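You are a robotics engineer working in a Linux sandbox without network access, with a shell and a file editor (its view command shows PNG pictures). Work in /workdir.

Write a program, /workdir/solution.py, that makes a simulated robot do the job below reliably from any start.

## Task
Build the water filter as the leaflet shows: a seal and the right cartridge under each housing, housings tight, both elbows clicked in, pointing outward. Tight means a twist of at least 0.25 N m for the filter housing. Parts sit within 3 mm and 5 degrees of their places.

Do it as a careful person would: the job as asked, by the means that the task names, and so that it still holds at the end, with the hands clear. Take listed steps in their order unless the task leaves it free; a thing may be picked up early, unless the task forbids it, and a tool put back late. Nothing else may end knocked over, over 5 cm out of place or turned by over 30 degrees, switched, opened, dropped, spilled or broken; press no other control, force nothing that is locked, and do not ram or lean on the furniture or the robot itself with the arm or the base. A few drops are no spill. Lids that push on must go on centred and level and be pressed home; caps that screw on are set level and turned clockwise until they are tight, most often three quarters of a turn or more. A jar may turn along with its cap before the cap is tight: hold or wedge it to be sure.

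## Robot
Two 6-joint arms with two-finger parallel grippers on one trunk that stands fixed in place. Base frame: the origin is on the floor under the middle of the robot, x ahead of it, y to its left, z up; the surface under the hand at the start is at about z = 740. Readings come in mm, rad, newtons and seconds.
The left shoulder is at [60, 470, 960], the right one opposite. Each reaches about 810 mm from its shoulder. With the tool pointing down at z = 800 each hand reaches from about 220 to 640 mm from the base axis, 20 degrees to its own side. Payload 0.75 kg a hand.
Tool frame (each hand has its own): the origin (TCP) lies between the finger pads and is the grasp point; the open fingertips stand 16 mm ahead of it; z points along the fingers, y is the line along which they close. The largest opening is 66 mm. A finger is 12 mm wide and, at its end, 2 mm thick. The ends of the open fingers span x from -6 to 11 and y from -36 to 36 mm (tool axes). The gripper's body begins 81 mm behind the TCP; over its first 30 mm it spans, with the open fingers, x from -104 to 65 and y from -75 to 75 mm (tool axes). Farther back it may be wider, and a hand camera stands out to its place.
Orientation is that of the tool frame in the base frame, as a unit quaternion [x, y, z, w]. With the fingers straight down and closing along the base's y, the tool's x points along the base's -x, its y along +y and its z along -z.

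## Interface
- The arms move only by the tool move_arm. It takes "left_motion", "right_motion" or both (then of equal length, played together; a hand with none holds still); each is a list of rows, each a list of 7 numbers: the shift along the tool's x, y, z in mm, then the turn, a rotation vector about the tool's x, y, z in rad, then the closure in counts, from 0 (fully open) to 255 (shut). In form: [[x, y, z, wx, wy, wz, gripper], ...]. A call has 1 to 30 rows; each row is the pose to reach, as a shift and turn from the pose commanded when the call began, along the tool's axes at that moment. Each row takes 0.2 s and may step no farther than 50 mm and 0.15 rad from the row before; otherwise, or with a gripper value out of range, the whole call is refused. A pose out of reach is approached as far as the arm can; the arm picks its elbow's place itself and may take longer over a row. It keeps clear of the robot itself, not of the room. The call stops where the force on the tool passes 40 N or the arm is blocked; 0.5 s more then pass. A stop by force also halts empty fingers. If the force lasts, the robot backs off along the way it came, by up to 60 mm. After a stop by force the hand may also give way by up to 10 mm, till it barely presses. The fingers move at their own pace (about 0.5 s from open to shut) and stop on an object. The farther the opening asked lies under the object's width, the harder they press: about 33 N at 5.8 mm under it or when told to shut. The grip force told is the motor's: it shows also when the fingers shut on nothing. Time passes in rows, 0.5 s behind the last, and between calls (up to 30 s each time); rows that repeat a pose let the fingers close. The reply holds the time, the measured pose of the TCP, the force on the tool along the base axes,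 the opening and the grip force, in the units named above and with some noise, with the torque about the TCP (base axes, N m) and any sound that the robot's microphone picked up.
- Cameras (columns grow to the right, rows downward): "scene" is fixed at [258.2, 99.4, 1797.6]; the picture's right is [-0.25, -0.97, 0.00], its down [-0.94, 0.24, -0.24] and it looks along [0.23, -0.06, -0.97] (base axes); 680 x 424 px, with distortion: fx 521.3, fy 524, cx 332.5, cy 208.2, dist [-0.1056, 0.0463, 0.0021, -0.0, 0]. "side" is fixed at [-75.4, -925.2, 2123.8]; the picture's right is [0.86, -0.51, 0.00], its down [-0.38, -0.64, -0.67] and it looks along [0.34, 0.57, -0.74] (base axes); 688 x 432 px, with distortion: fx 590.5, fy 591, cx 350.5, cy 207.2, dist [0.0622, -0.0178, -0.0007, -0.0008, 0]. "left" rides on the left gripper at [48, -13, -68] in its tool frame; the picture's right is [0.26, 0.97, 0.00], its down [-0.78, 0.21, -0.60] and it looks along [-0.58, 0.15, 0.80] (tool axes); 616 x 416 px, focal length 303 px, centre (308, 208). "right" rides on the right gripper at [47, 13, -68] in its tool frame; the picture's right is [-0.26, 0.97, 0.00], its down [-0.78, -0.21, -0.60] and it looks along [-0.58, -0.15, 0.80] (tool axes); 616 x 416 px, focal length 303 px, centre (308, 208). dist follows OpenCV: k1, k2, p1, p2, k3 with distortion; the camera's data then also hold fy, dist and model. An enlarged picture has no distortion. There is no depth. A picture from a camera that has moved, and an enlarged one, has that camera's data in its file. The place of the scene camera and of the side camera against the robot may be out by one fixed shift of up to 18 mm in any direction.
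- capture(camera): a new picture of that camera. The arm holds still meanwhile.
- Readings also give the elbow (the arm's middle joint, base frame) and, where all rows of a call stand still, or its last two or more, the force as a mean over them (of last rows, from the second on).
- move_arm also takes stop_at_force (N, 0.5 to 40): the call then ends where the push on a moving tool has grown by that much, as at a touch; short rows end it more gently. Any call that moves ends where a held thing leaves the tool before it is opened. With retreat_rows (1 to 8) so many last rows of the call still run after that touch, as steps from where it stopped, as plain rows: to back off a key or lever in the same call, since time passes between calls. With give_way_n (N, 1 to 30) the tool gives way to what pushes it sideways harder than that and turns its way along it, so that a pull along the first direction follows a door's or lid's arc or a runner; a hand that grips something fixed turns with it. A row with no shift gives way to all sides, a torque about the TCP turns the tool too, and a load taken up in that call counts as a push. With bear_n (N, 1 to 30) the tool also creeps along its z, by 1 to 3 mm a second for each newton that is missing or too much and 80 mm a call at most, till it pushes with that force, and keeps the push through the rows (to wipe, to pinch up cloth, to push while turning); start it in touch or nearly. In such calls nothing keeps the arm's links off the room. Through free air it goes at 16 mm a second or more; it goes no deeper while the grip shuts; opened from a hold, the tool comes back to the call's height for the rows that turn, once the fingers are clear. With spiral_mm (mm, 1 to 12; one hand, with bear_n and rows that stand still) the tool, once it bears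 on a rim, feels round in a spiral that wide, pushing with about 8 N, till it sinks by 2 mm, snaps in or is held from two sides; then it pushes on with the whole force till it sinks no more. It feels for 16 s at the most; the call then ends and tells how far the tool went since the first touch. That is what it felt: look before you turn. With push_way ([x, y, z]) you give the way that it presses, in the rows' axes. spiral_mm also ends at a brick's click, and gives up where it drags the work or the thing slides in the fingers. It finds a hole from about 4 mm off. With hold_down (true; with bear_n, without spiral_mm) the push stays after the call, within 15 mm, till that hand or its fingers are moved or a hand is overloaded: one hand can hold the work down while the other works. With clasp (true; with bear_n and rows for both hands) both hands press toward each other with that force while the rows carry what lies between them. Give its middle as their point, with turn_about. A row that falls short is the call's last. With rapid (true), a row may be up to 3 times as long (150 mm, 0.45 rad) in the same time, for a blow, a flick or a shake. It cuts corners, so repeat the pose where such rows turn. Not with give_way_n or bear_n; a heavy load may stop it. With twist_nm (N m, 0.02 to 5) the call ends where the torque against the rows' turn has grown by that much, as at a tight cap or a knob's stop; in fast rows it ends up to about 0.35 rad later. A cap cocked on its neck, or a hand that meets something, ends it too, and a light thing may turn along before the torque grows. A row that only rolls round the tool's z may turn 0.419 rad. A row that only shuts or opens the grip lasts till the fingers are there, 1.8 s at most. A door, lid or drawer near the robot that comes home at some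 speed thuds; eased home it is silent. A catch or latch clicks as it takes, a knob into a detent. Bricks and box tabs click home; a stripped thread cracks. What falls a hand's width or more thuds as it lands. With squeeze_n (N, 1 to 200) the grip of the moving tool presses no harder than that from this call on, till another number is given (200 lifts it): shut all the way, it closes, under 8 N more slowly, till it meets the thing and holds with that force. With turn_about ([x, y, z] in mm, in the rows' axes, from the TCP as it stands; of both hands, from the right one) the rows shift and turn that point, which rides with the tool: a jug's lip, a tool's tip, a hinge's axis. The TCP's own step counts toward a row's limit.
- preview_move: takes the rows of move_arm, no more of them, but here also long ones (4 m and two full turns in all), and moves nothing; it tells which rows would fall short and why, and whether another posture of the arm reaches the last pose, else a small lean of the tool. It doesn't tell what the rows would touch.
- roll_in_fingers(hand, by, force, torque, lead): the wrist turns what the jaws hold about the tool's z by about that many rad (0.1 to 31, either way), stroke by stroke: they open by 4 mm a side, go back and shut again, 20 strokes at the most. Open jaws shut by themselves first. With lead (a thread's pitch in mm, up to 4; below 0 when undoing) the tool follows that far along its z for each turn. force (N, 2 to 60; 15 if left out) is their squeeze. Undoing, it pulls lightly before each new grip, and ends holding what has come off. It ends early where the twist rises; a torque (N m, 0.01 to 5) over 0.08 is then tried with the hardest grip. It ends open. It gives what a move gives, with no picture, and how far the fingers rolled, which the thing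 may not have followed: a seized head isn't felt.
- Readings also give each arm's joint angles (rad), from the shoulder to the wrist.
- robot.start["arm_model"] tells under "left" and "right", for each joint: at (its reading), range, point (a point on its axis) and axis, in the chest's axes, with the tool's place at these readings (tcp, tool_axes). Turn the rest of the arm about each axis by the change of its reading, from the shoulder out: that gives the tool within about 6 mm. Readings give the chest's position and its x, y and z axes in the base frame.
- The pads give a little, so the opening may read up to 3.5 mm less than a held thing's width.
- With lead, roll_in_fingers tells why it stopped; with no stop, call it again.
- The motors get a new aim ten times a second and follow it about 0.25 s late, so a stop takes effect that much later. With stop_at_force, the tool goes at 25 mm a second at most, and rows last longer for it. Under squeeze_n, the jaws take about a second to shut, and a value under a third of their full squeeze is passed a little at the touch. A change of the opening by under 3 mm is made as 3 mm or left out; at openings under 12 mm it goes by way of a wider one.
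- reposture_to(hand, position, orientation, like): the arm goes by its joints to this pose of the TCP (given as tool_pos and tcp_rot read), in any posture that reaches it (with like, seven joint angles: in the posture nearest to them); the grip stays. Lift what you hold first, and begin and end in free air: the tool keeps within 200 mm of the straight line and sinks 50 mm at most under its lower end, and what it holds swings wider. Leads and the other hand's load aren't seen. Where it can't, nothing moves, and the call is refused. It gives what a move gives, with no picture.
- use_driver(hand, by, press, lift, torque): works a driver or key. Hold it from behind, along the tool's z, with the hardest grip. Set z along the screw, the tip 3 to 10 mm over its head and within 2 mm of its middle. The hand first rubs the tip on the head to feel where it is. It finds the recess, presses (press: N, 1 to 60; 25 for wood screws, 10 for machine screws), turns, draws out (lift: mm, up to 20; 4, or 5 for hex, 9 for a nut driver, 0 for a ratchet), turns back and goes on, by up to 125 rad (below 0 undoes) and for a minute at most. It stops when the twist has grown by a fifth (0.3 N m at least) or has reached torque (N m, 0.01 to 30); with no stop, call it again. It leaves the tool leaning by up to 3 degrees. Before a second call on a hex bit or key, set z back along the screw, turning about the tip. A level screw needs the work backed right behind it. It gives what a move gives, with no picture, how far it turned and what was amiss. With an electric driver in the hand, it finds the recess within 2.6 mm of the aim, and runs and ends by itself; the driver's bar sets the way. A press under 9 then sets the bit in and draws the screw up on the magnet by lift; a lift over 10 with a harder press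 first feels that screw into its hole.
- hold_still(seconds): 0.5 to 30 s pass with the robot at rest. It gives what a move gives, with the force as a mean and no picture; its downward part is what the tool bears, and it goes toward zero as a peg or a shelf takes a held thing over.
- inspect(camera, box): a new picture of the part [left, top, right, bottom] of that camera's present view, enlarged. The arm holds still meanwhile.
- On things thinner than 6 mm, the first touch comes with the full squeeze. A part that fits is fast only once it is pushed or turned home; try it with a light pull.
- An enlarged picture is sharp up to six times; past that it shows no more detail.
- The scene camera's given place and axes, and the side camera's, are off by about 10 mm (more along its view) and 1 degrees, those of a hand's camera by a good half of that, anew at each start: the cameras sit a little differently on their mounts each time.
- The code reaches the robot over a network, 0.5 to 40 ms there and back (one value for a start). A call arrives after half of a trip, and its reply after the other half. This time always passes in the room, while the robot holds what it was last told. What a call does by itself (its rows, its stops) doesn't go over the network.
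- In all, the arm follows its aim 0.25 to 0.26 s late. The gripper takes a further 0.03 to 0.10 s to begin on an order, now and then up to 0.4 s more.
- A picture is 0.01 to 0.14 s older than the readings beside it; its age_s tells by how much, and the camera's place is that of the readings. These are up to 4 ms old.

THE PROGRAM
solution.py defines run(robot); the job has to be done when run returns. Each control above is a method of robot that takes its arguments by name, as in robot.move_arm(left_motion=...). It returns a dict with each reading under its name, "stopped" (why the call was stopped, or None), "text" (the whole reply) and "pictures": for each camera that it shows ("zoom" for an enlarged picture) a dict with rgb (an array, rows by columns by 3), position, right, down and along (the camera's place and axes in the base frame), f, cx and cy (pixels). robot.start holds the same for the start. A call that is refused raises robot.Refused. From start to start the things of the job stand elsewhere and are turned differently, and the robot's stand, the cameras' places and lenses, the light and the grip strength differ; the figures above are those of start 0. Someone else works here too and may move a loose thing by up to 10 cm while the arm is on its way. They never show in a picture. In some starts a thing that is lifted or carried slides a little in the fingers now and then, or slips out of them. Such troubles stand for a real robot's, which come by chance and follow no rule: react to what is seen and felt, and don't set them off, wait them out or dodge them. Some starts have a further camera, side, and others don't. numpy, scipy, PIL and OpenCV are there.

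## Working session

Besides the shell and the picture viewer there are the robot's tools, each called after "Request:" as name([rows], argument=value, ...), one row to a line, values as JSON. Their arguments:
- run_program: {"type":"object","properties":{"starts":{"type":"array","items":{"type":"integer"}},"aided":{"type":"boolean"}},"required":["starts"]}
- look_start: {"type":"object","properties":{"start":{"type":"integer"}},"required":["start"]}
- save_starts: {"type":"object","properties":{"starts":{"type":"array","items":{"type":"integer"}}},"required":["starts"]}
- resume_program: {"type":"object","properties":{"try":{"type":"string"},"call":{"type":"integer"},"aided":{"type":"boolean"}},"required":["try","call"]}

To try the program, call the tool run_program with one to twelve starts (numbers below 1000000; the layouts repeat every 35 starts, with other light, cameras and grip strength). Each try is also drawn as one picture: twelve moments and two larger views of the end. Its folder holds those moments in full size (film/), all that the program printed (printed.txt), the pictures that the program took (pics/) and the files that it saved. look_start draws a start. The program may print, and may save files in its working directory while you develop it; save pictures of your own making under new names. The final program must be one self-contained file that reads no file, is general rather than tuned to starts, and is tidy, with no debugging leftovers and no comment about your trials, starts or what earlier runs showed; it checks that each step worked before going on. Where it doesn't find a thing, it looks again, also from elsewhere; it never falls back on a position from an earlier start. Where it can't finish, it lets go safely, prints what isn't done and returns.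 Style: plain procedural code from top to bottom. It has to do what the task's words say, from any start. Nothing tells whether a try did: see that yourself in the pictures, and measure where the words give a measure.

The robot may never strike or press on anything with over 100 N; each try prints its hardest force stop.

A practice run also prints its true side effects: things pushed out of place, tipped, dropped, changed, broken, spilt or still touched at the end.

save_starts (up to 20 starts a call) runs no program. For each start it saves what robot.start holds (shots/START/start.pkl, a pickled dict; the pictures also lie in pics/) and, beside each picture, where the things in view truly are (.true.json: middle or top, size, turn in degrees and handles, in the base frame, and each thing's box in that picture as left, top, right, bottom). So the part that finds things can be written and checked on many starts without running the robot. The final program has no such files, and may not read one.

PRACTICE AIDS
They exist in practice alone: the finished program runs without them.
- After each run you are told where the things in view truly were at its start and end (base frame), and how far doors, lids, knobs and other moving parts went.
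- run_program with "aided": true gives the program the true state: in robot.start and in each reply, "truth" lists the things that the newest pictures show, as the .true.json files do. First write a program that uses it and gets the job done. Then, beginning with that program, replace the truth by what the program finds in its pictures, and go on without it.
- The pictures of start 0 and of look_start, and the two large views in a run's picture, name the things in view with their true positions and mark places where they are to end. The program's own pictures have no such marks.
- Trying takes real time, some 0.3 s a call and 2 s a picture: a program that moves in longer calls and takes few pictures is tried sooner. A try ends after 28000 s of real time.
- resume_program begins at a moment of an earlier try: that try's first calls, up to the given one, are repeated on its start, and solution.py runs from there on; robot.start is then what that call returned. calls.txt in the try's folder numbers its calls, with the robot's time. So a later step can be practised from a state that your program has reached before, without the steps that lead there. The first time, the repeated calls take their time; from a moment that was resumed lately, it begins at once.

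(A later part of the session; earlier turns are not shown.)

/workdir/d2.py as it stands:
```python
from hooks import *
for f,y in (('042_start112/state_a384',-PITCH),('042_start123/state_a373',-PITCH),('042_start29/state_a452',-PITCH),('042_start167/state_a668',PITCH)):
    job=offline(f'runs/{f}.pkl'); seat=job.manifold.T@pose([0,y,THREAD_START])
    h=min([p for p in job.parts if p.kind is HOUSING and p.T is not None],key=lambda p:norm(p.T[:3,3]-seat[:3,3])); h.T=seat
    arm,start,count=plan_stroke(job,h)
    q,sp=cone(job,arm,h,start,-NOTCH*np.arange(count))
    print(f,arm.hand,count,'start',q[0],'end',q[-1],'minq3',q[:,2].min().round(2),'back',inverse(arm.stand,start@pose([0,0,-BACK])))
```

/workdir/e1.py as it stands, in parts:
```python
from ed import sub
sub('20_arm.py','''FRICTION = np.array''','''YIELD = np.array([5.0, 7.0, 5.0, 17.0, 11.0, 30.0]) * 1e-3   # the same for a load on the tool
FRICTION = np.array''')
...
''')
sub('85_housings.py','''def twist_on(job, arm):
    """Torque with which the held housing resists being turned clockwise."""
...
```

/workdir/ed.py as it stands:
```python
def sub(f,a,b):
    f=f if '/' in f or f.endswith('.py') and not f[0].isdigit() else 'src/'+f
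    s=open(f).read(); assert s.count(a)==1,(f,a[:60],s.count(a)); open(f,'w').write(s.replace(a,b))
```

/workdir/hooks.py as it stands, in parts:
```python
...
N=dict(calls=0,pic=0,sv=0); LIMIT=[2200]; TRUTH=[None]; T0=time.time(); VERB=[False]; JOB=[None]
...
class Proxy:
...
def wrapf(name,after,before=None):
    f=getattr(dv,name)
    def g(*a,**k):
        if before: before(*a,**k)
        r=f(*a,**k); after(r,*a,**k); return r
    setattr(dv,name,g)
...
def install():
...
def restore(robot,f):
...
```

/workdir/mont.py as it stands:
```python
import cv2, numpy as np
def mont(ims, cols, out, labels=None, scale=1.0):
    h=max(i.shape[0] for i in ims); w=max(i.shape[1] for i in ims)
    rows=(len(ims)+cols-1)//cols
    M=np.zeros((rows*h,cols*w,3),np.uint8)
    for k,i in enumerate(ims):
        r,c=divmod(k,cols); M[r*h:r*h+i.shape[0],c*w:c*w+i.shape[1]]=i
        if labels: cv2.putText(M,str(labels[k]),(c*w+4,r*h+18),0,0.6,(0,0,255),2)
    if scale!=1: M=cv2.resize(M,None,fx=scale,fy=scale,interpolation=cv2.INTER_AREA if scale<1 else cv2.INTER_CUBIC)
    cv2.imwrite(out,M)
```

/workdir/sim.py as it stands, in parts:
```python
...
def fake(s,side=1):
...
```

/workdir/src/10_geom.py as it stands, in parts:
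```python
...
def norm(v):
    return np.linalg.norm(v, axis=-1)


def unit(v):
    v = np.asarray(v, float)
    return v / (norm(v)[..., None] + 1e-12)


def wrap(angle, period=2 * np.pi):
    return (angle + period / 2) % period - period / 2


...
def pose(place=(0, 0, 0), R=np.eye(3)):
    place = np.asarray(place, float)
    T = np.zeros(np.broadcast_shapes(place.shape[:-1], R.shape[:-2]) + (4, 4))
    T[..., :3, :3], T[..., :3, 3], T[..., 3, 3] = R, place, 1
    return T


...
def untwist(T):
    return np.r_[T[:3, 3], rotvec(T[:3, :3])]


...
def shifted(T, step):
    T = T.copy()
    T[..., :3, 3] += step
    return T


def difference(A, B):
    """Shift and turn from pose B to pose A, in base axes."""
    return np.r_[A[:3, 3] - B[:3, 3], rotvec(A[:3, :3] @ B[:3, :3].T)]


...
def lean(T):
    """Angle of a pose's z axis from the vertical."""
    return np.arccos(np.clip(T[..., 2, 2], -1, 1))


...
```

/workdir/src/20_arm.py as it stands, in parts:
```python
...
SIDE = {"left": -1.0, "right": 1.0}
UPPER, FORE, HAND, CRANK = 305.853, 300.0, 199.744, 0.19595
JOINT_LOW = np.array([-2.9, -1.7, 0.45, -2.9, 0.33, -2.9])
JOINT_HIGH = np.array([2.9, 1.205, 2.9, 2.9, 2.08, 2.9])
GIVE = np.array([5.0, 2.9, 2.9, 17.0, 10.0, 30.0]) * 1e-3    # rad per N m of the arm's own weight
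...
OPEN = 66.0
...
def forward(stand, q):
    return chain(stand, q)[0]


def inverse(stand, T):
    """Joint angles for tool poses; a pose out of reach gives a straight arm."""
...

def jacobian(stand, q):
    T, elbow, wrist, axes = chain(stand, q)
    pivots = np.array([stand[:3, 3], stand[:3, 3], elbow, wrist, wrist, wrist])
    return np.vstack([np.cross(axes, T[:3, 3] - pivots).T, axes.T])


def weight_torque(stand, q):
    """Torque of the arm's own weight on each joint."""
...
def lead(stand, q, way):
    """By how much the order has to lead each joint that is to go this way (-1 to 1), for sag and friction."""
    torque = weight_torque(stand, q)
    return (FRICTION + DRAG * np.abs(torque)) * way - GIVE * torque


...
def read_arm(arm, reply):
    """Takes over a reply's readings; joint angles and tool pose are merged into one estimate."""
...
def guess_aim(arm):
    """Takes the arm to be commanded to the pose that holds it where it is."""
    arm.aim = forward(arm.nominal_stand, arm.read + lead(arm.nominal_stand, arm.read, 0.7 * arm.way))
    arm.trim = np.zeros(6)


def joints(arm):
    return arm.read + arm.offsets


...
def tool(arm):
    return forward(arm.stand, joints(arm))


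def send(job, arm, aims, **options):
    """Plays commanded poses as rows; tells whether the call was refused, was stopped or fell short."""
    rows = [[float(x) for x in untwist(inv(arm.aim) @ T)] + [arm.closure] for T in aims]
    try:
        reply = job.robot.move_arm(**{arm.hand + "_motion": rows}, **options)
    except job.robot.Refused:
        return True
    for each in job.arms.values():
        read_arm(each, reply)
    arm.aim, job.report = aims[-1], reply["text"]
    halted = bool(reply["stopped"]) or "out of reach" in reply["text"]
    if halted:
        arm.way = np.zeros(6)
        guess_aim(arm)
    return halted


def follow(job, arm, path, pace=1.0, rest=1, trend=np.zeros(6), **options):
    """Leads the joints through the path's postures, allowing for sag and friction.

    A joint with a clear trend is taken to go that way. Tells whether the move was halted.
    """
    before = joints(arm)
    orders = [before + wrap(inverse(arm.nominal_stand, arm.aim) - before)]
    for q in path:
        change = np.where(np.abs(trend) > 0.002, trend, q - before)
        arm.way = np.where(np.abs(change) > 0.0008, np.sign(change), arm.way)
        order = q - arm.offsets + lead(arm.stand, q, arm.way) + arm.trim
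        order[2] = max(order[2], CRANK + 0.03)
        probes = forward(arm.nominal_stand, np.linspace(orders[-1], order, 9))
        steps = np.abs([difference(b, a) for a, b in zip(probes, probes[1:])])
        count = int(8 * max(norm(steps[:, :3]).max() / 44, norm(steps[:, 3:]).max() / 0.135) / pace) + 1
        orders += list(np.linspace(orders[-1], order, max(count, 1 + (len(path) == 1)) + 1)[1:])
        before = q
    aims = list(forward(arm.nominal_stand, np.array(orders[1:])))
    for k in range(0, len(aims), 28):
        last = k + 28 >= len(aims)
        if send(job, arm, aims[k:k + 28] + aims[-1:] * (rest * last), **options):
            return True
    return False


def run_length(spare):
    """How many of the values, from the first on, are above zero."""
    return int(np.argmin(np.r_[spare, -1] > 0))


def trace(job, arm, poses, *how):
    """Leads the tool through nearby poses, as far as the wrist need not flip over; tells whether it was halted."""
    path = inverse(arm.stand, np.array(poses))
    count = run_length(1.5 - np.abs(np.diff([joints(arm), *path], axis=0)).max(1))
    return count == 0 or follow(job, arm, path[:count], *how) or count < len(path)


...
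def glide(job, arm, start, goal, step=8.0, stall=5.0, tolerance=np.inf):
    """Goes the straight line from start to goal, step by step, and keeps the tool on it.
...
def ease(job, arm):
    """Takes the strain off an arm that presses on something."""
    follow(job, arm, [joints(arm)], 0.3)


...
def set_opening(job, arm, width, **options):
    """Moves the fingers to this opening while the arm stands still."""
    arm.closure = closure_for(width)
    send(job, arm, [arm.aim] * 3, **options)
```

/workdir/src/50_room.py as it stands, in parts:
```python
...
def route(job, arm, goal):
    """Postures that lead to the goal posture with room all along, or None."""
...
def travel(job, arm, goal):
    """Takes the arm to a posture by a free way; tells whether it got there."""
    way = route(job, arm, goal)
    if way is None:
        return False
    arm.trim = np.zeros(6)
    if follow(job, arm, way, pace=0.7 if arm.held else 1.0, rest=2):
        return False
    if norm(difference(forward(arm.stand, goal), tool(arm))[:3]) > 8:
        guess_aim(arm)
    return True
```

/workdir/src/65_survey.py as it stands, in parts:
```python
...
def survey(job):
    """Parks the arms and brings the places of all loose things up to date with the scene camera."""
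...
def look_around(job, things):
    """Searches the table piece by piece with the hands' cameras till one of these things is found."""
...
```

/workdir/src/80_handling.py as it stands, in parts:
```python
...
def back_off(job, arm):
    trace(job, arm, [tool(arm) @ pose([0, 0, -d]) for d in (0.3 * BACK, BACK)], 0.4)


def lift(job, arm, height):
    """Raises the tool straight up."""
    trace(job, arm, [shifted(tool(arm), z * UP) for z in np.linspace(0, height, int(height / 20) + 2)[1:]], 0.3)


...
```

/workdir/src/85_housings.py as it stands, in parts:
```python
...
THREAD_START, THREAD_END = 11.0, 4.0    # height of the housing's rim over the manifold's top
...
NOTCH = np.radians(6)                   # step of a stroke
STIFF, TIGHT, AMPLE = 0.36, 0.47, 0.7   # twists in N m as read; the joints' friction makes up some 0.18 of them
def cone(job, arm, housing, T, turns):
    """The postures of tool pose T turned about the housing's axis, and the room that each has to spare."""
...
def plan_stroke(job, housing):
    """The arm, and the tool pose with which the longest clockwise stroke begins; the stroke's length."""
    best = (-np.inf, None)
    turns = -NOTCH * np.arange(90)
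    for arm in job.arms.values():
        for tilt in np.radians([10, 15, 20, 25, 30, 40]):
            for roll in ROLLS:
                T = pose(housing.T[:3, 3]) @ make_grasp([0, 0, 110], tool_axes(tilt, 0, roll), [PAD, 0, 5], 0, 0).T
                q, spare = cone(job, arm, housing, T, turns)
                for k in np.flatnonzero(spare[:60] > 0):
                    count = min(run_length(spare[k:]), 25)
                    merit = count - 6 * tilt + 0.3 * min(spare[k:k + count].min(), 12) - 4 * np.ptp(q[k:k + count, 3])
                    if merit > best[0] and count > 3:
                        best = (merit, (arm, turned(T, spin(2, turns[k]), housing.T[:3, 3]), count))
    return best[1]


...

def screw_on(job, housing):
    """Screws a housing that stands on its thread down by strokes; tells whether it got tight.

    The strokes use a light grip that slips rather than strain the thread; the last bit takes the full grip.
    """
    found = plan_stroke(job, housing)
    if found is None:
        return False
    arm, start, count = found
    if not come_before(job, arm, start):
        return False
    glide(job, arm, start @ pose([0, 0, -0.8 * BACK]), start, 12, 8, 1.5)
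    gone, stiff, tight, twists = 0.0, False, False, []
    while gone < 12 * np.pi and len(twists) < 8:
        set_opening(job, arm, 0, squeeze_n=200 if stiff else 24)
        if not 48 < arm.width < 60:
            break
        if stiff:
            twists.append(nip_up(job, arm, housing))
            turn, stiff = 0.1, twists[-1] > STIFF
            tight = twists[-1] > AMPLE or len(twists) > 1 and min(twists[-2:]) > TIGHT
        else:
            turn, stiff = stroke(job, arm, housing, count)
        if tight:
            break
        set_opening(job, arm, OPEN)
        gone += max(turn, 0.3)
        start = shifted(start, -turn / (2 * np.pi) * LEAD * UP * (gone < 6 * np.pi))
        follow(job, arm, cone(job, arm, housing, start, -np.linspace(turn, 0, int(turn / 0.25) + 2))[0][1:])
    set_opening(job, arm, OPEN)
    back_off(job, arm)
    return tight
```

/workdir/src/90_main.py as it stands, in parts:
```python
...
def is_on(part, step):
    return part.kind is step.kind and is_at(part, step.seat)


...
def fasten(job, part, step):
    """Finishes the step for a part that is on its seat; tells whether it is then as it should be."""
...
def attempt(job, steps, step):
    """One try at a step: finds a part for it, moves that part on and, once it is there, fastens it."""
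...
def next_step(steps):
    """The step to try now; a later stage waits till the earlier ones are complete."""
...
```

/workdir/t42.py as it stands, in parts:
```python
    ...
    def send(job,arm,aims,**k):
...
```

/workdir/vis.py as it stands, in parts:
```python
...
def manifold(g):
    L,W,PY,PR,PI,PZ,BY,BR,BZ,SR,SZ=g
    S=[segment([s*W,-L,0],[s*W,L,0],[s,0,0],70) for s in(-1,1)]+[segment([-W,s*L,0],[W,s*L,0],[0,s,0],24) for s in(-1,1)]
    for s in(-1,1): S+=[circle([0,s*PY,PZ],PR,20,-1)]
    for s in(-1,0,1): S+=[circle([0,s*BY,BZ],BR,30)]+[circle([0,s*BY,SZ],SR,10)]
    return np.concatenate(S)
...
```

```bash
cd /workdir && rm -rf src_042 && cp -r src src_042 && python - <<'E'
from ed import sub
sub('20_arm.py','''UPPER, FORE, HAND, CRANK = 305.853, 300.0, 199.744, 0.19595
''','''UPPER, FORE, HAND, CRANK = 305.853, 300.0, 199.744, 0.19595
REACH = 601.5    # of the wrist; an elbow that gets straighter may next bend the wrong way
''')
sub('20_arm.py','''def jacobian(stand, q):''','''def drawn_in(stand, T):
    """The tool poses, drawn toward the shoulder where they would stretch the arm."""
    wrist = T[..., :3, 3] - HAND * T[..., :3, 2] - stand[:3, 3]
    return shifted(T, -unit(wrist) * np.maximum(norm(wrist) - REACH, 0)[..., None])


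def jacobian(stand, q):''')
sub('20_arm.py','''    rows = [[float(x) for x in untwist(inv(arm.aim) @ T)] + [arm.closure] for T in aims]
''','''    aims = drawn_in(arm.nominal_stand, np.array(aims))
    rows = [[float(x) for x in untwist(inv(arm.aim) @ T)] + [arm.closure] for T in aims]
''')
sub('20_arm.py','''        order[2] = max(order[2], CRANK + 0.03)
''','')
sub('20_arm.py','''def run_length(spare):''','''def rebend(job, arm):
    """Brings an elbow that has gone over to its wrong side back, and raises the tool a little."""
    q = np.clip(arm.read + (0.7 - arm.read[2]) * np.array([0, -0.7, 1, 0, -0.5, 0]), JOINT_LOW, JOINT_HIGH)
    T = forward(arm.nominal_stand, q)
    try:
        read_arm(arm, job.robot.reposture_to(hand=arm.hand, position=T[:3, 3].tolist(), like=np.insert(q, 2, 0).tolist(),
                                             orientation=Rotation.from_matrix(T[:3, :3]).as_quat().tolist()))
    except job.robot.Refused:
        return
    arm.way = np.zeros(6)
    guess_aim(arm)


def run_length(spare):''')
sub('50_room.py','''    way = route(job, arm, goal)
''','''    if arm.read[2] < CRANK:
        rebend(job, arm)
    way = route(job, arm, goal)
''')
sub('85_housings.py','''                for k in np.flatnonzero(spare[:60] > 0):
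''','''                way_out = cone(job, arm, housing, T @ pose([0, 0, -BACK]), turns)[1] > -3
                for k in np.flatnonzero((spare > 0)[:60] & way_out[:60]):
''')
sub('85_housings.py','''def screw_on(job, housing):''','''def catch_thread(job, arm):
    """Pulls lightly on a housing; returns how far it rose.

    One that has dropped past the start of its thread turns freely, and comes up till the thread takes it.
    """
    set_opening(job, arm, 0, squeeze_n=200)
    before = tool(arm)[2, 3]
    for _ in range(2):
        lift(job, arm, 5)
    ease(job, arm)
    return tool(arm)[2, 3] - before


def screw_on(job, housing):''')
sub('85_housings.py','''    gone, stiff, tight, twists = 0.0, False, False, []
    while gone < 12 * np.pi and len(twists) < 8:
''','''    if housing.T[2, 3] - job.manifold.T[2, 3] < THREAD_END + 3:
        start = shifted(start, catch_thread(job, arm) * UP)
    gone, stiff, tight, twists = 0.0, False, False, []
    while gone < 9 * np.pi and sum(twist > STIFF for twist in twists) < 6:
''')
sub('85_housings.py','''    set_opening(job, arm, OPEN)
    back_off(job, arm)
    return tight''','''    set_opening(job, arm, OPEN)
    glide(job, arm, start, start @ pose([0, 0, -BACK]), 12, 10)
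    return tight''')
sub('85_housings.py','sum(twist > STIFF for twist in twists)','sum(most > STIFF for most in twists)')
E
cat dv.py | head -20; python d2.py; cat > d4.py <<'E'
from sim import *
for s in range(35):
    job=fake(s); o=[]
    hs=[p for p in job.parts if p.kind is HOUSING]
    for p in job.parts:
        if p.kind in CARTRIDGES: p.T=job.manifold.T@pose([0,PITCH*(1-CARTRIDGES.index(p.kind)),BOSS])
    for h,y in zip(hs,(-PITCH,0,PITCH)):
        h.T=job.manifold.T@pose([0,y,THREAD_START]); f=plan_stroke(job,h)
        if f: q=cone(job,f[0],h,f[1],-NOTCH*np.arange(f[2]))[0]; o.append('%s%d/t%.0f/%.2f'%(f[0].hand[0],f[2],180-np.degrees(lean(f[1])),q[:,2].min()))
        else: o.append('NONE')
    print(s,*o,end=' | ',flush=True)
E
timeout 570 python d4.py
```

```text
import sys,glob,pickle,json; sys.path.insert(0,'/workdir')
for _f in sorted(glob.glob('/workdir/src/*.py')): exec(compile(open(_f).read(),_f,'exec'))
from mont import mont
np.set_printoptions(precision=2,suppress=True,linewidth=200)
def bgr(v,z=1): return cv2.resize(np.ascontiguousarray(np.clip(v.rgb,0,255)[:,:,::-1]).astype(np.uint8),None,fx=z,fy=z,interpolation=cv2.INTER_CUBIC)
def draw(v,T,model,im=None,col=(0,255,0),z=1):
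    if im is None: im=bgr(v,z)
    _,n,u=outline(v,inv(v.T)@T,model)
    for p in u: cv2.circle(im,tuple(np.round(((p+.5)*z-.5)*16).astype(int)),12,col,-1,cv2.LINE_AA,4)
    return im
def loadpic(f):
    p=json.load(open(f[:-4]+'.json')); p['rgb']=cv2.imread(f)[:,:,::-1]; return p
042_start112/state_a384 right 25 start [ 0.68  0.59  1.23 -0.02  1.15  0.16] end [ 0.69  0.88  0.72 -0.07  1.71  2.68] minq3 0.72 back [ 0.68  0.52  1.18 -0.02  1.28  0.16]
042_start123/state_a373 right 24 start [ 0.67  0.91  0.68  0.42  1.44 -1.35] end [ 0.94  0.93  0.63 -0.43  1.48  1.38] minq3 0.63 back [ 0.63  0.88  0.56  0.42  1.59 -1.33]
042_start29/state_a452 left 23 start [ 0.95  0.9   0.69 -0.41  1.42  1.31] end [ 0.68  0.92  0.65  0.43  1.45 -1.33] minq3 0.65 back [ 0.99  0.86  0.59 -0.41  1.55  1.29]
042_start167/state_a668 left 25 start [ 0.79  0.83  0.79 -0.16  1.44  1.12] end [ 0.69  0.92  0.63  0.18  1.58 -1.51] minq3 0.63 back [ 0.81  0.82  0.64 -0.16  1.61  1.11]
0 r25/t10/0.67 l20/t30/0.56 l25/t10/0.67 | 1 r25/t10/0.64 l19/t30/0.63 l25/t10/0.65 | 2 l21/t30/0.64 l25/t10/0.65 l25/t10/1.02 | 3 r25/t10/0.68 r19/t20/0.62 l25/t10/0.63 | 4 r25/t10/0.65 l17/t30/0.60 l25/t15/0.67 | 5 r25/t10/0.68 l20/t30/0.64 l25/t10/0.65 | 6 r25/t10/0.66 l19/t30/0.64 l25/t10/0.66 | 7 r25/t10/0.69 r23/t20/0.60 l23/t20/0.63 | 8 r25/t10/0.68 l20/t30/0.64 l25/t10/0.65 | 9 l21/t25/0.63 l25/t10/0.66 l25/t10/1.07 | 10 r25/t15/0.67 l19/t30/0.60 l25/t10/0.66 | 11 r25/t10/0.68 l21/t30/0.60 l25/t10/0.65 | 12 r24/t20/0.66 l25/t15/0.58 l25/t10/0.88 | 13 r25/t10/0.65 l21/t30/0.60 l25/t10/0.68 | 14 r25/t10/0.64 r17/t20/0.55 l22/t25/0.67 | 15 l23/t25/0.62 l25/t10/0.66 l25/t10/1.13 | 16 r25/t10/0.68 l19/t30/0.69 l25/t10/0.65 | 17 r25/t10/0.67 l19/t30/0.69 l25/t10/0.66 | 18 r22/t25/0.66 l23/t20/0.61 l25/t10/0.72 | 19 r21/t30/0.65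 l25/t10/0.66 l25/t10/0.90 | 20 r25/t10/0.65 l23/t30/0.61 l25/t10/0.68 | 21 r25/t10/0.65 r19/t20/0.63 l25/t10/0.64 | 22 r25/t10/0.68 l19/t40/0.70 l25/t15/0.65 | 23 r19/t40/0.68 l19/t30/0.56 l25/t15/0.62 | 24 r22/t25/0.65 l23/t20/0.66 l25/t10/0.76 | 25 r25/t10/1.02 r25/t10/0.65 r19/t20/0.62 | 26 r25/t10/0.64 r22/t15/0.57 l24/t20/0.59 | 27 r25/t10/0.67 l18/t30/0.66 l25/t10/0.63 | 28 r20/t40/0.65 l21/t30/0.67 l25/t10/0.67 | 29 l19/t30/0.61 l25/t10/0.63 l25/t10/0.93 | 30 l24/t30/0.63 l25/t10/0.72 l25/t10/1.16 | 31 r25/t10/0.64 r17/t20/0.62 l25/t10/0.63 | 32 r25/t10/0.67 r13/t20/0.60 l21/t40/0.61 | 33 r25/t10/0.67 l18/t30/0.62 l25/t10/0.64 | 34 r24/t30/0.67 l16/t40/0.59 l21/t25/0.63 | 
```

```bash
cd /workdir && cat > t44.py <<'E'
import sys; sys.path.insert(0,'/workdir')
import hooks
hooks.install()
from hooks import *
import dv
def run(robot):
    now=robot.start
    robot=Proxy(robot); job=restore(robot,'/workdir/runs/042_start167/state_a668.pkl'); JOB[0]=job; steps=job.steps
    step=steps[8]; h=[p for p in job.parts if is_on(p,step)][0]
    for a in job.arms.values(): read_arm(a,now); a.way*=0; guess_aim(a)
    def peek(tag):
        r=robot.r.capture(camera='scene')
        print(tag,N['calls'],[(t['centre'],t['yaw']) for t in r['truth'] if 'housing' in t['name'] and t['centre'][1]>40])
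    arm=job.arms['left']
    set_opening(job,arm,OPEN); back_off(job,arm); peek('free')
    wrapf('stroke',lambda r,job,arm,*a:peek('stroke %.1f %s'%r))
    wrapf('catch_thread',lambda r,job,arm,*a:peek('catch %.1f'%r))
    print('tight',dv.fasten(job,h,step))
    print('again',dv.fasten(job,h,step))
E
cp t44.py solution.py
```

```text
(no output)
```

Request:
resume_program(try="042_start167", call=603, aided=true)

```text
start 167: the program ran to its end; ended at 1258 s after 101 calls; force stops 0; side effects: none; picture: runs/046_start167/film.png
truly, at the start (base frame, mm): seal ring middle [499.0, -249.0, 760.0], turned -82.0 degrees; sediment cartridge middle [424.0, 442.0, 791.0], turned 32.0 degrees; seal ring middle [512.0, -338.0, 760.0], turned -82.0 degrees; carbon cartridge middle [310.0, 130.0, 791.0], turned 105.0 degrees; seal ring middle [568.0, -285.0, 760.0], turned -82.0 degrees; softener cartridge middle [358.0, 281.0, 791.0], turned 136.0 degrees; filter housing middle [588.0, 144.0, 769.0], turned -68.0 degrees; filter housing middle [602.0, 314.0, 769.0], turned -176.0 degrees; filter housing middle [619.0, 466.0, 769.0], turned 52.0 degrees; red elbow middle [393.0, -507.0, 749.0], turned 23.0 degrees; blue elbow middle [571.0, -441.0, 752.0], turned -87.0 degrees
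truly, at the end (base frame, mm): seal ring middle [480.0, 86.0, 782.0], turned -53.0 degrees; filter housing middle [480.0, -85.0, 855.0], turned 154.0 degrees; filter housing middle [480.0, 0.0, 855.0], turned 175.0 degrees; filter housing middle [480.0, 85.0, 855.0], turned 58.0 degrees; red elbow middle [393.0, -507.0, 749.0], turned 23.0 degrees; blue elbow middle [571.0, -441.0, 752.0], turned -87.0 degrees; parts board middle [543.0, -321.0, 750.0], turned -82.0 degrees; leaflet middle [780.0, -95.0, 873.0], turned -98.0 degrees
free 2 [([479.0, 85.0, 855.0], 66.0)]
catch 11.9 12 [([480.0, 85.0, 869.0], 65.0)]
stroke 2.5 False 14 [([480.0, 85.0, 862.0], -79.0)]
stroke 2.5 False 18 [([480.0, 85.0, 861.0], 137.0)]
stroke 2.5 False 22 [([480.0, 85.0, 860.0], -6.0)]
stroke 2.5 False 26 [([480.0, 85.0, 859.0], -149.0)]
stroke 2.5 False 30 [([480.0, 85.0, 858.0], 66.0)]
stroke 2.5 False 34 [([480.0, 85.0, 857.0], -78.0)]
stroke 2.5 False 38 [([480.0, 85.0, 856.0], 138.0)]
stroke 1.4 True 42 [([480.0, 85.0, 855.0], 63.0)]
tight True
catch 0.1 69 [([480.0, 85.0, 855.0], 59.0)]
stroke 0.1 True 71 [([480.0, 85.0, 855.0], 58.0)]
again True
```

```bash
cd /workdir && python - <<'E'
from ed import sub
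sub('85_housings.py','''    before = tool(arm)[2, 3]
    for _ in range(2):
        lift(job, arm, 5)
    ease(job, arm)
    return tool(arm)[2, 3] - before
''','''    before = tool(arm)
    for _ in range(2):
        lift(job, arm, 5)
    ease(job, arm)
    if tool(arm)[2, 3] - before[2, 3] > THREAD_START - THREAD_END:
        glide(job, arm, tool(arm), shifted(before, 2 * UP), 4, 6)
    return tool(arm)[2, 3] - before[2, 3]
''')
E
cat > t45.py <<'E'
import sys; sys.path.insert(0,'/workdir')
import hooks
hooks.install()
from hooks import *
import dv
def run(robot):
    now=robot.start
    robot=Proxy(robot); job=restore(robot,'/workdir/runs/042_start112/state_a384.pkl'); JOB[0]=job; steps=job.steps
    wrapf('rebend',lambda r,job,arm:print('rebend',arm.read,robot.last['text'][-300:]),lambda job,arm:print('before',arm.read))
    for a in job.arms.values(): read_arm(a,now)
    while True:
        dv.survey(job); step=next_step(steps)
        if step is None: break
        step.tries+=1; dv.attempt(job,steps,step)
    print([s.name for s in steps if s.part is None])
    p=job.parts[-1]; p.T=None; dv.look_around(job,[p]); print('look_around',p.T)
    dv.survey(job)
E
cp t45.py solution.py
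```

```text
(no output)
```

Request:
resume_program(try="042_start112", call=384, aided=true)

```text
start 112: the program ran to its end; ended at 1567 s after 508 calls; force stops 1, the hardest at 40 N; side effects: none; picture: runs/047_start112/film.png
truly, at the start (base frame, mm): seal ring middle [478.0, -313.0, 760.0], turned -87.0 degrees; sediment cartridge middle [423.0, 303.0, 791.0], turned 124.0 degrees; seal ring middle [482.0, -403.0, 760.0], turned -87.0 degrees; carbon cartridge middle [598.0, 50.0, 791.0], turned 169.0 degrees; seal ring middle [543.0, -355.0, 760.0], turned -87.0 degrees; softener cartridge middle [386.0, 196.0, 791.0], turned -126.0 degrees; filter housing middle [630.0, 165.0, 769.0], turned -118.0 degrees; filter housing middle [578.0, 256.0, 811.0], turned -69.0 degrees; filter housing middle [594.0, 408.0, 769.0], turned -90.0 degrees; red elbow middle [433.0, -491.0, 749.0], turned 21.0 degrees; blue elbow middle [421.0, -567.0, 749.0], turned 7.0 degrees; parts board middle [515.0, -388.0, 750.0], turned -87.0 degrees
truly, at the end (base frame, mm): seal ring middle [481.0, 35.0, 782.0], turned 164.0 degrees; sediment cartridge middle [481.0, 34.0, 843.0], turned 134.0 degrees; seal ring middle [480.0, -135.0, 782.0], turned -32.0 degrees; carbon cartridge middle [480.0, -51.0, 843.0], turned 143.0 degrees; seal ring middle [481.0, -50.0, 782.0], turned -44.0 degrees; softener cartridge middle [480.0, -137.0, 843.0], turned 126.0 degrees; filter housing middle [480.0, -135.0, 855.0], turned -27.0 degrees; filter housing middle [480.0, -50.0, 855.0], turned -71.0 degrees; filter housing middle [480.0, 35.0, 855.0], turned 74.0 degrees; red elbow middle [480.0, 106.0, 789.0], turned -91.0 degrees; blue elbow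 middle [480.0, -206.0, 789.0], turned -90.0 degrees
.9, -355.0, 1114.0]
chest position: [0.2, 0.1, 959.8]
chest axes: [[1.0, 0.0, 0.0], [0.0, 1.0, 0.0], [0.0, 0.0, 1.0]]
stops so far: 8
before [ 0.79  1.18  0.06 -0.07  1.73  0.34]
rebend [ 0.79  1.11  0.05 -0.07  1.8   0.32] 04, -0.07]
right_gripper_width: 65.7
right_grasp_force: 0.0
right_joint angles: [0.787, 1.112, 0.0, 0.049, -0.066, 1.805, 0.319]
right_elbow: [268.0, -261.0, 1039.9]
chest position: [0.2, 0.1, 959.8]
chest axes: [[1.0, 0.0, 0.0], [0.0, 1.0, 0.0], [0.0, 0.0, 1.0]]
stops so far: 9, the hardest at 40 N
before [ 1.19  1.19  0.05 -0.79  1.87  1.38]
rebend [ 1.19  1.11  0.05 -0.81  1.83  1.15] .03, 0.08]
right_gripper_width: 65.7
right_grasp_force: 0.0
right_joint angles: [1.192, 1.114, 0.0, 0.047, -0.805, 1.834, 1.147]
right_elbow: [169.0, -195.0, 1038.9]
chest position: [0.2, 0.1, 959.8]
chest axes: [[1.0, 0.0, 0.0], [0.0, 1.0, 0.0], [0.0, 0.0, 1.0]]
stops so far: 9, the hardest at 40 N
before [ 1.11  1.08  0.06 -0.66  1.75  0.8 ]
rebend [ 1.11  1.02  0.05 -0.66  1.75  0.6 ] 17, -0.06]
right_gripper_width: 65.7
right_grasp_force: 0.1
right_joint angles: [1.107, 1.018, 0.0, 0.045, -0.66, 1.747, 0.602]
right_elbow: [188.0, -213.9, 1066.9]
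chest position: [0.2, 0.1, 959.8]
chest axes: [[1.0, 0.0, 0.0], [0.0, 1.0, 0.0], [0.0, 0.0, 1.0]]
stops so far: 10, the hardest at 40 N
before [ 1.11  1.01  0.06 -0.68  1.72  0.61]
rebend [ 1.11  0.95  0.04 -0.68  1.72  0.42] 1, -0.04]
right_gripper_width: 65.7
right_grasp_force: 0.0
right_joint angles: [1.112, 0.949, 0.0, 0.044, -0.679, 1.716, 0.417]
right_elbow: [183.2, -219.8, 1086.0]
chest position: [0.2, 0.1, 959.8]
chest axes: [[1.0, 0.0, 0.0], [0.0, 1.0, 0.0], [0.0, 0.0, 1.0]]
stops so far: 11, the hardest at 40 N
before [ 1.07  1.03  0.05 -0.66  1.91 -0.51]
rebend [ 1.07  0.96  0.04 -0.69  1.89 -0.72] 7, -0.06]
right_gripper_width: 65.7
right_grasp_force: 0.1
right_joint angles: [1.07, 0.958, 0.0, 0.044, -0.693, 1.894, -0.719]
right_elbow: [193.8, -225.1, 1084.0]
chest position: [0.2, 0.1, 959.8]
chest axes: [[1.0, 0.0, 0.0], [0.0, 1.0, 0.0], [0.0, 0.0, 1.0]]
stops so far: 11, the hardest at 40 N
before [-0.6   0.79  0.02  0.01  2.22 -0.08]
rebend [-0.59  0.66  0.1   0.01  2.21 -0.08] 7, -0.04]
right_gripper_width: 65.7
right_grasp_force: 0.0
right_joint angles: [-0.595, 0.665, 0.0, 0.101, 0.007, 2.213, -0.08]
right_elbow: [252.0, -599.9, 1159.0]
chest position: [0.2, 0.1, 959.8]
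chest axes: [[1.0, 0.0, 0.0], [0.0, 1.0, 0.0], [0.0, 0.0, 1.0]]
stops so far: 12, the hardest at 40 N
[]
look_around None
```

```bash
cd /workdir && head -24 runs/047_start112/printed.txt | cut -c1-250; grep -n "reposture" runs/047_start112/calls.txt | head -3; sed -n 384,390p runs/047_start112/calls.txt; head -12 runs/047_start112/log.txt | cut -c1-250; grep -c REFUSED runs/047_start112/log.txt;  grep REFUSED runs/047_start112/log.txt | cut -c1-300 | head -3
```

```text
before [-0.97  1.26  0.02  0.42  2.21 -0.02]
rebend [-0.96  1.18  0.04  0.48  2.21  0.13] t_torque: [-0.11, -0.02, -0.04]
right_gripper_width: 66.0
right_grasp_force: 0.0
right_joint angles: [-0.963, 1.178, 0.0, 0.035, 0.482, 2.211, 0.127]
right_elbow: [230.9, -716.0, 1020.0]
chest position: [0.2, 0.1, 959.8]
chest axes: [[1.0, 0.0, 0.0], [0.0, 1.0, 0.0], [0.0, 0.0, 1.0]]
stops so far: 1
before [-0.61  0.74  0.03  0.04  2.21  0.07]
rebend [-0.61  0.66  0.03  0.04  2.21  0.08] ist_torque: [-0.13, -0.05, 0.04]
right_gripper_width: 66.0
right_grasp_force: 0.1
right_joint angles: [-0.607, 0.66, 0.0, 0.033, 0.042, 2.215, 0.084]
right_elbow: [249.9, -602.1, 1160.0]
chest position: [0.2, 0.1, 959.8]
chest axes: [[1.0, 0.0, 0.0], [0.0, 1.0, 0.0], [0.0, 0.0, 1.0]]
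stops so far: 2
before [-0.61  0.66  0.03 -0.03  2.21 -0.01]
rebend [-0.6   0.58  0.03 -0.03  2.21 -0.02] torque: [-0.09, -0.12, -0.15]
right_gripper_width: 66.0
right_grasp_force: 0.0
right_joint angles: [-0.602, 0.576, 0.0, 0.033, -0.031, 2.215, -0.016]
right_elbow: [236.0, -590.9, 1179.1]
385:385 683.2 s reposture_to
388:388 688.5 s reposture_to
394:394 693.8 s reposture_to
384 681.7 s inspect
385 683.2 s reposture_to
386 686.3 s move_arm
387 687.0 s move_arm
388 688.5 s reposture_to
389 691.5 s move_arm
390 691.5 s inspect
   # 2 stopped in row 10 (right hand): the arm was blocked []
  TRAVEL FAILED right [-0.63  0.75  0.03  0.07  2.21  0.07] [-0.61 -0.32  1.78 -0.01  1.69 -0.02]
== state tf2 at call 2
   # 3  ['right hand out of reach, approached as far as the arm can: row 1 (row 1: joint 3, 5 at its end (1 is at the shoulder); short by 15.0 mm and 0.035 rad)']
   # 5 stopped in row 10 (right hand): the arm was blocked []
  TRAVEL FAILED right [-0.62  0.67  0.03  0.01  2.21 -0.01] [-0.61 -0.32  1.78 -0.01  1.69 -0.02]
== state tf5 at call 5
ATTEMPT housing at the middle try 2 c9 t692 real 619 waited 10
 plan c9 housing [583. 256. 805.] lean 0 left tilt 40 w 55.2 roll False cost 0.9 to [484. -51. 791.] final True
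   # 11 stopped in row 10 (right hand): the arm was blocked []
  TRAVEL FAILED right [-0.62  0.64  0.03 -0.07  2.21 -0.08] [-0.61 -0.32  1.78 -0.01  1.69 -0.02]
== state tf11 at call 11
0
```

```bash
cd /workdir && cat > t46.py <<'E'
import sys; sys.path.insert(0,'/workdir')
from hooks import *
import dv
def run(robot):
    now=robot.start
    robot=Proxy(robot); job=restore(robot,'/workdir/runs/042_start112/state_a384.pkl'); arm=job.arms['right']
    for a in job.arms.values(): read_arm(a,now)
    dv.drawn_in=lambda s,T:T
    S=arm.nominal_stand
    def out(T): return unit(T[:3,3]-HAND*T[:3,2]-S[:3,3])
    guess_aim(arm)
    follow(job,arm,[joints(arm)+[0,-0.3,0.08,0,-0.4,0]],0.5); print(arm.read)
    for k,(d,n) in enumerate([(3,1),(8,1),(20,1),(20,4),(40,1),(3,3),(8,4),(20,1),(20,1),(40,2)]):
        q=arm.read.copy(); q[1]+=(q[2]-CRANK)/2; q[4]+=(q[2]-CRANK)/2; q[2]=CRANK
        T=forward(S,q+lead(S,q,0)*[1,1,0,1,1,1]); u=out(T)
        send(job,arm,[shifted(T,d*u)]*3); a=arm.read[2]; txt=[l for l in job.report.split('\n') if 'reach' in l or 'stopped' in l]
        arm.aim=shifted(T,d*u) if not txt else T
        send(job,arm,[shifted(T,-2.5*u*(i+1)/n) for i in range(n)]+[shifted(T,-2.5*u)]*2)
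        print(d,n,'out %.2f in %.2f'%(a,arm.read[2]),[t[60:] for t in txt])
E
cp t46.py solution.py
```

```text
(no output)
```

Request:
resume_program(try="042_start112", call=384, aided=true)

```text
start 112: the program ran to its end; ended at 703 s after 21 calls; force stops 0; side effects: none; picture: runs/048_start112/film.png
truly, at the start (base frame, mm): seal ring middle [478.0, -313.0, 760.0], turned -87.0 degrees; sediment cartridge middle [423.0, 303.0, 791.0], turned 124.0 degrees; seal ring middle [482.0, -403.0, 760.0], turned -87.0 degrees; carbon cartridge middle [598.0, 50.0, 791.0], turned 169.0 degrees; seal ring middle [543.0, -355.0, 760.0], turned -87.0 degrees; softener cartridge middle [386.0, 196.0, 791.0], turned -126.0 degrees; filter housing middle [630.0, 165.0, 769.0], turned -118.0 degrees; filter housing middle [578.0, 256.0, 811.0], turned -69.0 degrees; filter housing middle [594.0, 408.0, 769.0], turned -90.0 degrees; red elbow middle [433.0, -491.0, 749.0], turned 21.0 degrees; blue elbow middle [421.0, -567.0, 749.0], turned 7.0 degrees; parts board middle [515.0, -388.0, 750.0], turned -87.0 degrees
truly, at the end (base frame, mm): seal ring middle [481.0, 35.0, 782.0], turned 164.0 degrees; sediment cartridge middle [481.0, 34.0, 843.0], turned 134.0 degrees; carbon cartridge middle [481.0, -51.0, 843.0], turned 143.0 degrees; seal ring middle [481.0, -50.0, 782.0], turned -43.0 degrees; filter housing middle [480.0, -135.0, 855.0], turned -27.0 degrees; filter housing middle [578.0, 256.0, 811.0], turned -69.0 degrees; filter housing middle [594.0, 408.0, 769.0], turned -90.0 degrees; red elbow middle [433.0, -491.0, 749.0], turned 21.0 degrees; blue elbow middle [421.0, -567.0, 749.0], turned 7.0 degrees
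[-0.97  1.25  0.06  0.41  2.19 -0.02]
3 1 out 0.17 in 0.05 ['ow 1 (row 1: the arm is stretched; short by 3.0 mm and 0.017 rad)']
8 1 out 0.14 in 0.04 ['ow 1 (row 1: the arm is stretched; short by 12.0 mm and 0.017 rad)']
20 1 out 0.14 in 0.04 ['ow 1 (row 1: the arm is stretched; short by 22.0 mm and 0.017 rad)']
20 4 out 0.14 in 0.06 ['ow 1 (row 1: the arm is stretched; short by 19.0 mm and 0.0 rad)']
40 1 out 0.16 in 0.04 ['ow 1 (row 1: the arm is stretched; short by 40.0 mm and 0.0 rad)']
3 3 out 0.16 in 0.04 ['ow 1 (row 1: joint 5 at its end (1 is at the shoulder); short by 3.0 mm and 0.0 rad)']
8 4 out 0.15 in 0.04 ['ow 1 (row 1: the arm is stretched; short by 7.0 mm and 0.0 rad)']
20 1 out 0.15 in 0.04 ['ow 1 (row 1: the arm is stretched; short by 21.0 mm and 0.0 rad)']
20 1 out 0.13 in 0.04 ['ow 1 (row 1: the arm is stretched; short by 20.0 mm and 0.0 rad)']
40 2 out 0.15 in 0.04 ['ow 1 (row 1: the arm is stretched; short by 40.0 mm and 0.0 rad)']
```

```bash
cd /workdir && cat > t46.py <<'E'
import sys; sys.path.insert(0,'/workdir')
from hooks import *
import dv
def run(robot):
    now=robot.start
    robot=Proxy(robot); job=restore(robot,'/workdir/runs/042_start112/state_a384.pkl'); arm=job.arms['right']
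    for a in job.arms.values(): read_arm(a,now)
    S=arm.nominal_stand
    def txt(r): return [l[:250] for l in r['text'].split('\n') if not l.startswith(('left_','right_','chest','time_s')) and l.strip()]
    guess_aim(arm)
    for like,q in ((1,[-0.9,0.6,0.8,0.3,1.7,0]),(0,[-0.9,0.6,0.8,0.3,1.7,0]),(1,[-0.7,0.0,1.6,0.,1.5,0]),(1,[-0.7,0.2,1.2,3.0,-1.5,3.0]),(1,[-0.7,0.2,1.2,0.,1.5,0])):
        q=np.array(q); T=forward(S,q)
        try:
            r=robot.reposture_to(hand='right',position=T[:3,3].tolist(),orientation=Rotation.from_matrix(T[:3,:3]).as_quat().tolist(),**({'like':np.insert(q,2,0).tolist()} if like else {}))
            read_arm(arm,r); print(q,r['time_s'],arm.read,txt(r))
        except robot.Refused as e: print('refused',str(e)[:300])
E
cp t46.py solution.py
```

```text
(no output)
```

Request:
resume_program(try="042_start112", call=384, aided=true)

```text
start 112: the program ran to its end; ended at 695 s after 5 calls; force stops 0; side effects: none; picture: runs/049_start112/film.png
truly, at the start (base frame, mm): seal ring middle [478.0, -313.0, 760.0], turned -87.0 degrees; sediment cartridge middle [423.0, 303.0, 791.0], turned 124.0 degrees; seal ring middle [482.0, -403.0, 760.0], turned -87.0 degrees; carbon cartridge middle [598.0, 50.0, 791.0], turned 169.0 degrees; seal ring middle [543.0, -355.0, 760.0], turned -87.0 degrees; softener cartridge middle [386.0, 196.0, 791.0], turned -126.0 degrees; filter housing middle [630.0, 165.0, 769.0], turned -118.0 degrees; filter housing middle [578.0, 256.0, 811.0], turned -69.0 degrees; filter housing middle [594.0, 408.0, 769.0], turned -90.0 degrees; red elbow middle [433.0, -491.0, 749.0], turned 21.0 degrees; blue elbow middle [421.0, -567.0, 749.0], turned 7.0 degrees; parts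 board middle [515.0, -388.0, 750.0], turned -87.0 degrees
truly, at the end (base frame, mm): seal ring middle [481.0, 35.0, 782.0], turned 164.0 degrees; sediment cartridge middle [481.0, 34.0, 843.0], turned 134.0 degrees; carbon cartridge middle [481.0, -51.0, 843.0], turned 143.0 degrees; seal ring middle [481.0, -50.0, 782.0], turned -43.0 degrees; filter housing middle [480.0, -135.0, 855.0], turned -27.0 degrees; filter housing middle [578.0, 256.0, 811.0], turned -69.0 degrees; filter housing middle [594.0, 408.0, 769.0], turned -90.0 degrees; red elbow middle [433.0, -491.0, 749.0], turned 21.0 degrees; blue elbow middle [421.0, -567.0, 749.0], turned 7.0 degrees
[-0.9  0.6  0.8  0.3  1.7  0. ] 683.3 [-0.9   1.04  0.04  0.35  2.14  0.13] ['stops so far: 1']
[-0.9  0.6  0.8  0.3  1.7  0. ] 684.1 [-0.9   1.04  0.04  0.34  2.14  0.13] ['stops so far: 1']
[-0.7  0.   1.6  0.   1.5  0. ] 685.7 [-0.71  0.94  0.03  0.01  2.21  0.01] ['stops so far: 1']
[-0.7  0.2  1.2  3.  -1.5  3. ] 690.2 [-0.59  0.96  0.03 -1.42  2.21  3.08] ['stops so far: 1']
[-0.7  0.2  1.2  0.   1.5  0. ] 695.0 [-0.71  0.84  0.03  0.    2.21  0.  ] ['stops so far: 1']
```

```bash
cd /workdir && cat > t46.py <<'E'
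import sys; sys.path.insert(0,'/workdir')
from hooks import *
import dv
def run(robot):
    now=robot.start
    robot=Proxy(robot); job=restore(robot,'/workdir/runs/042_start112/state_a384.pkl'); arm=job.arms['right']
    for a in job.arms.values(): read_arm(a,now)
    dv.drawn_in=lambda s,T:T
    S=arm.nominal_stand
    def go(qs,extra=0):
        Ts=forward(S,np.array(qs)); u=unit(Ts[:,:3,3]-HAND*Ts[:,:3,2]-S[:3,3]); Ts=shifted(Ts,u*np.reshape(extra,(-1,1)))
        send(job,arm,Ts); return [l[60:] for l in job.report.split('\n') if 'reach' in l or 'stopped' in l]
    def to(q,n): return np.linspace(inverse(S,arm.aim),q,n+1)[1:]
    guess_aim(arm)
    hi=np.array([-0.9,0.6,CRANK,0.2,1.8,0])
    for k,(dq,extra) in enumerate([(0.06,0),(0.06,1),(0.06,4),(0.02,1),(0.075,10)]):
        t=go(to(hi,20)); a=arm.read[2]
        t+=go(list(to(hi,2))+[hi+[0,dq*i,0,0,-dq*i,0] for i in (1,2,3)],extra); b=arm.read[2]
        lo=hi+[0,dq*4-0.1,0.2,0,-dq*4-0.1,0]
        t+=go(to(lo,2)); print(dq,extra,'%.2f %.2f %.2f'%(a,b,arm.read[2]),t)
        if arm.read[2]>0.25:
            print(' up again while straight'); go(to(hi+[0,.2,0,0,-.2,0],4),1); go(to(hi,3),1); go(to(hi+[0,-0.15,0.2,0,0,0],2)); print('  ',arm.read[2])
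E
cp t46.py solution.py
```

```text
(no output)
```

Request:
resume_program(try="042_start112", call=384, aided=true)

```text
start 112: the program ran to its end; ended at 704 s after 18 calls; force stops 0; side effects: none; picture: runs/050_start112/film.png
truly, at the start (base frame, mm): seal ring middle [478.0, -313.0, 760.0], turned -87.0 degrees; sediment cartridge middle [423.0, 303.0, 791.0], turned 124.0 degrees; seal ring middle [482.0, -403.0, 760.0], turned -87.0 degrees; carbon cartridge middle [598.0, 50.0, 791.0], turned 169.0 degrees; seal ring middle [543.0, -355.0, 760.0], turned -87.0 degrees; softener cartridge middle [386.0, 196.0, 791.0], turned -126.0 degrees; filter housing middle [630.0, 165.0, 769.0], turned -118.0 degrees; filter housing middle [578.0, 256.0, 811.0], turned -69.0 degrees; filter housing middle [594.0, 408.0, 769.0], turned -90.0 degrees; red elbow middle [433.0, -491.0, 749.0], turned 21.0 degrees; blue elbow middle [421.0, -567.0, 749.0], turned 7.0 degrees; parts board middle [515.0, -388.0, 750.0], turned -87.0 degrees
truly, at the end (base frame, mm): seal ring middle [481.0, 35.0, 782.0], turned 164.0 degrees; sediment cartridge middle [481.0, 34.0, 843.0], turned 134.0 degrees; carbon cartridge middle [481.0, -51.0, 843.0], turned 143.0 degrees; seal ring middle [481.0, -50.0, 782.0], turned -43.0 degrees; filter housing middle [480.0, -135.0, 855.0], turned -27.0 degrees; filter housing middle [578.0, 256.0, 811.0], turned -69.0 degrees; filter housing middle [594.0, 408.0, 769.0], turned -90.0 degrees; red elbow middle [433.0, -491.0, 749.0], turned 21.0 degrees; blue elbow middle [421.0, -567.0, 749.0], turned 7.0 degrees
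0.06 0 0.02 0.02 0.02 ['ow 1 (row 1: joint 2, 3, 5 at its end (1 is at the shoulder); short by 13.0 mm and 0.035 rad)', 'ow 1 (row 1: joint 2, 3, 5 at its end (1 is at the shoulder); short by 13.0 mm and 0.035 rad)', 'ow 1 (row 1: joint 2, 3, 5 at its end (1 is at the shoulder); short by 13.0 mm and 0.035 rad)']
0.06 1 0.02 0.02 0.02 ['ow 1 (row 1: joint 2, 3, 5 at its end (1 is at the shoulder); short by 13.0 mm and 0.035 rad)', 'ow 1 (row 1: joint 2, 3, 5 at its end (1 is at the shoulder); short by 13.0 mm and 0.035 rad)', 'ow 1 (row 1: joint 2, 3, 5 at its end (1 is at the shoulder); short by 13.0 mm and 0.035 rad)']
0.06 4 0.15 0.16 0.16 ['ow 1 (row 1: the arm is stretched; short by 4.0 mm and 0.0 rad)', 'ow 1 (row 1: the arm is stretched; short by 4.0 mm and 0.0 rad)']
0.02 1 0.20 0.20 0.39 []
 up again while straight
   0.38405007940809405
0.075 10 0.22 0.22 0.22 ['ow 1 (row 1: the arm is stretched; short by 10.0 mm and 0.0 rad)', 'ow 1 (row 1: the arm is stretched; short by 10.0 mm and 0.0 rad)']
```

```bash
cd /workdir && cat > d5.py <<'E'
from dv import *
A=[];B=[];X=[];Y=[];Q=[]
for f in glob.glob('runs/04[02]_*/trace.pkl'):
    for c,hand,fn,e,way,trim,w,read,aim in pickle.load(open(f,'rb')):
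        if c>270: break
        S=pose([60,-470*SIDE[hand],960]); tau=jacobian(S,read).T@(w*np.repeat([1e-3,1],3))
        T=forward(S,aim); g=weight_torque(S,read)
        A.append(difference(forward(S,read+lead(S,read,0.7*way)),T)); B.append(difference(forward(S,read-GIVE*g-YIELD*tau),T))
        X.append(np.c_[-g,-tau]); Y.append(wrap(aim-read)); Q.append(read[2])
A,B,X,Y=map(np.array,(A,B,X,Y)); k=[1,1,1,57,57,57]
print(len(A)); print('way   ',A.mean(0)*k,A.std(0)*k); print('wrench',B.mean(0)*k,B.std(0)*k)
for j in range(6):
    c=np.linalg.lstsq(X[:,j],Y[:,j],rcond=None)[0]; print(j,c*1e3,'rms %.1f of %.1f'%(1e3*(X[:,j]@c-Y[:,j]).std(),1e3*Y[:,j].std()))
E
python d5.py
```

```text
2387
way    [-0.64  0.13 -0.6   0.02  0.16  0.05] [1.66 1.78 4.75 0.46 0.36 0.23]
wrench [ 0.72  1.17  3.55  0.15 -0.3   0.17] [ 4.42  4.74 10.19  1.37  1.39  0.54]
0 [0.   3.78] rms 5.4 of 5.8
1 [1.9  1.74] rms 8.8 of 9.9
2 [3.09 2.87] rms 7.4 of 9.8
3 [25.11 -3.75] rms 7.1 of 7.8
4 [11.38 -0.04] rms 6.0 of 6.2
5 [-95.16  52.21] rms 6.0 of 7.1
```

```bash
cd /workdir && python - <<'E'
import re
from ed import sub
s=open('src/20_arm.py').read(); a=s.index('def rebend'); b=s.index('def run_length'); open('src/20_arm.py','w').write(s[:a]+s[b:])
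sub('50_room.py','''    if arm.read[2] < CRANK:
        rebend(job, arm)
''','')
sub('85_housings.py','''    glide(job, arm, start, start @ pose([0, 0, -BACK]), 12, 10)
''','''    glide(job, arm, start, start @ pose([0, 0, -BACK]), 12, 10)
    guess_aim(arm)
''')
E
sh build.sh; python -m pyflakes solution.py 2>&1 | head
```

```text
2196 solution.py
python3.13: No module named pyflakes
```

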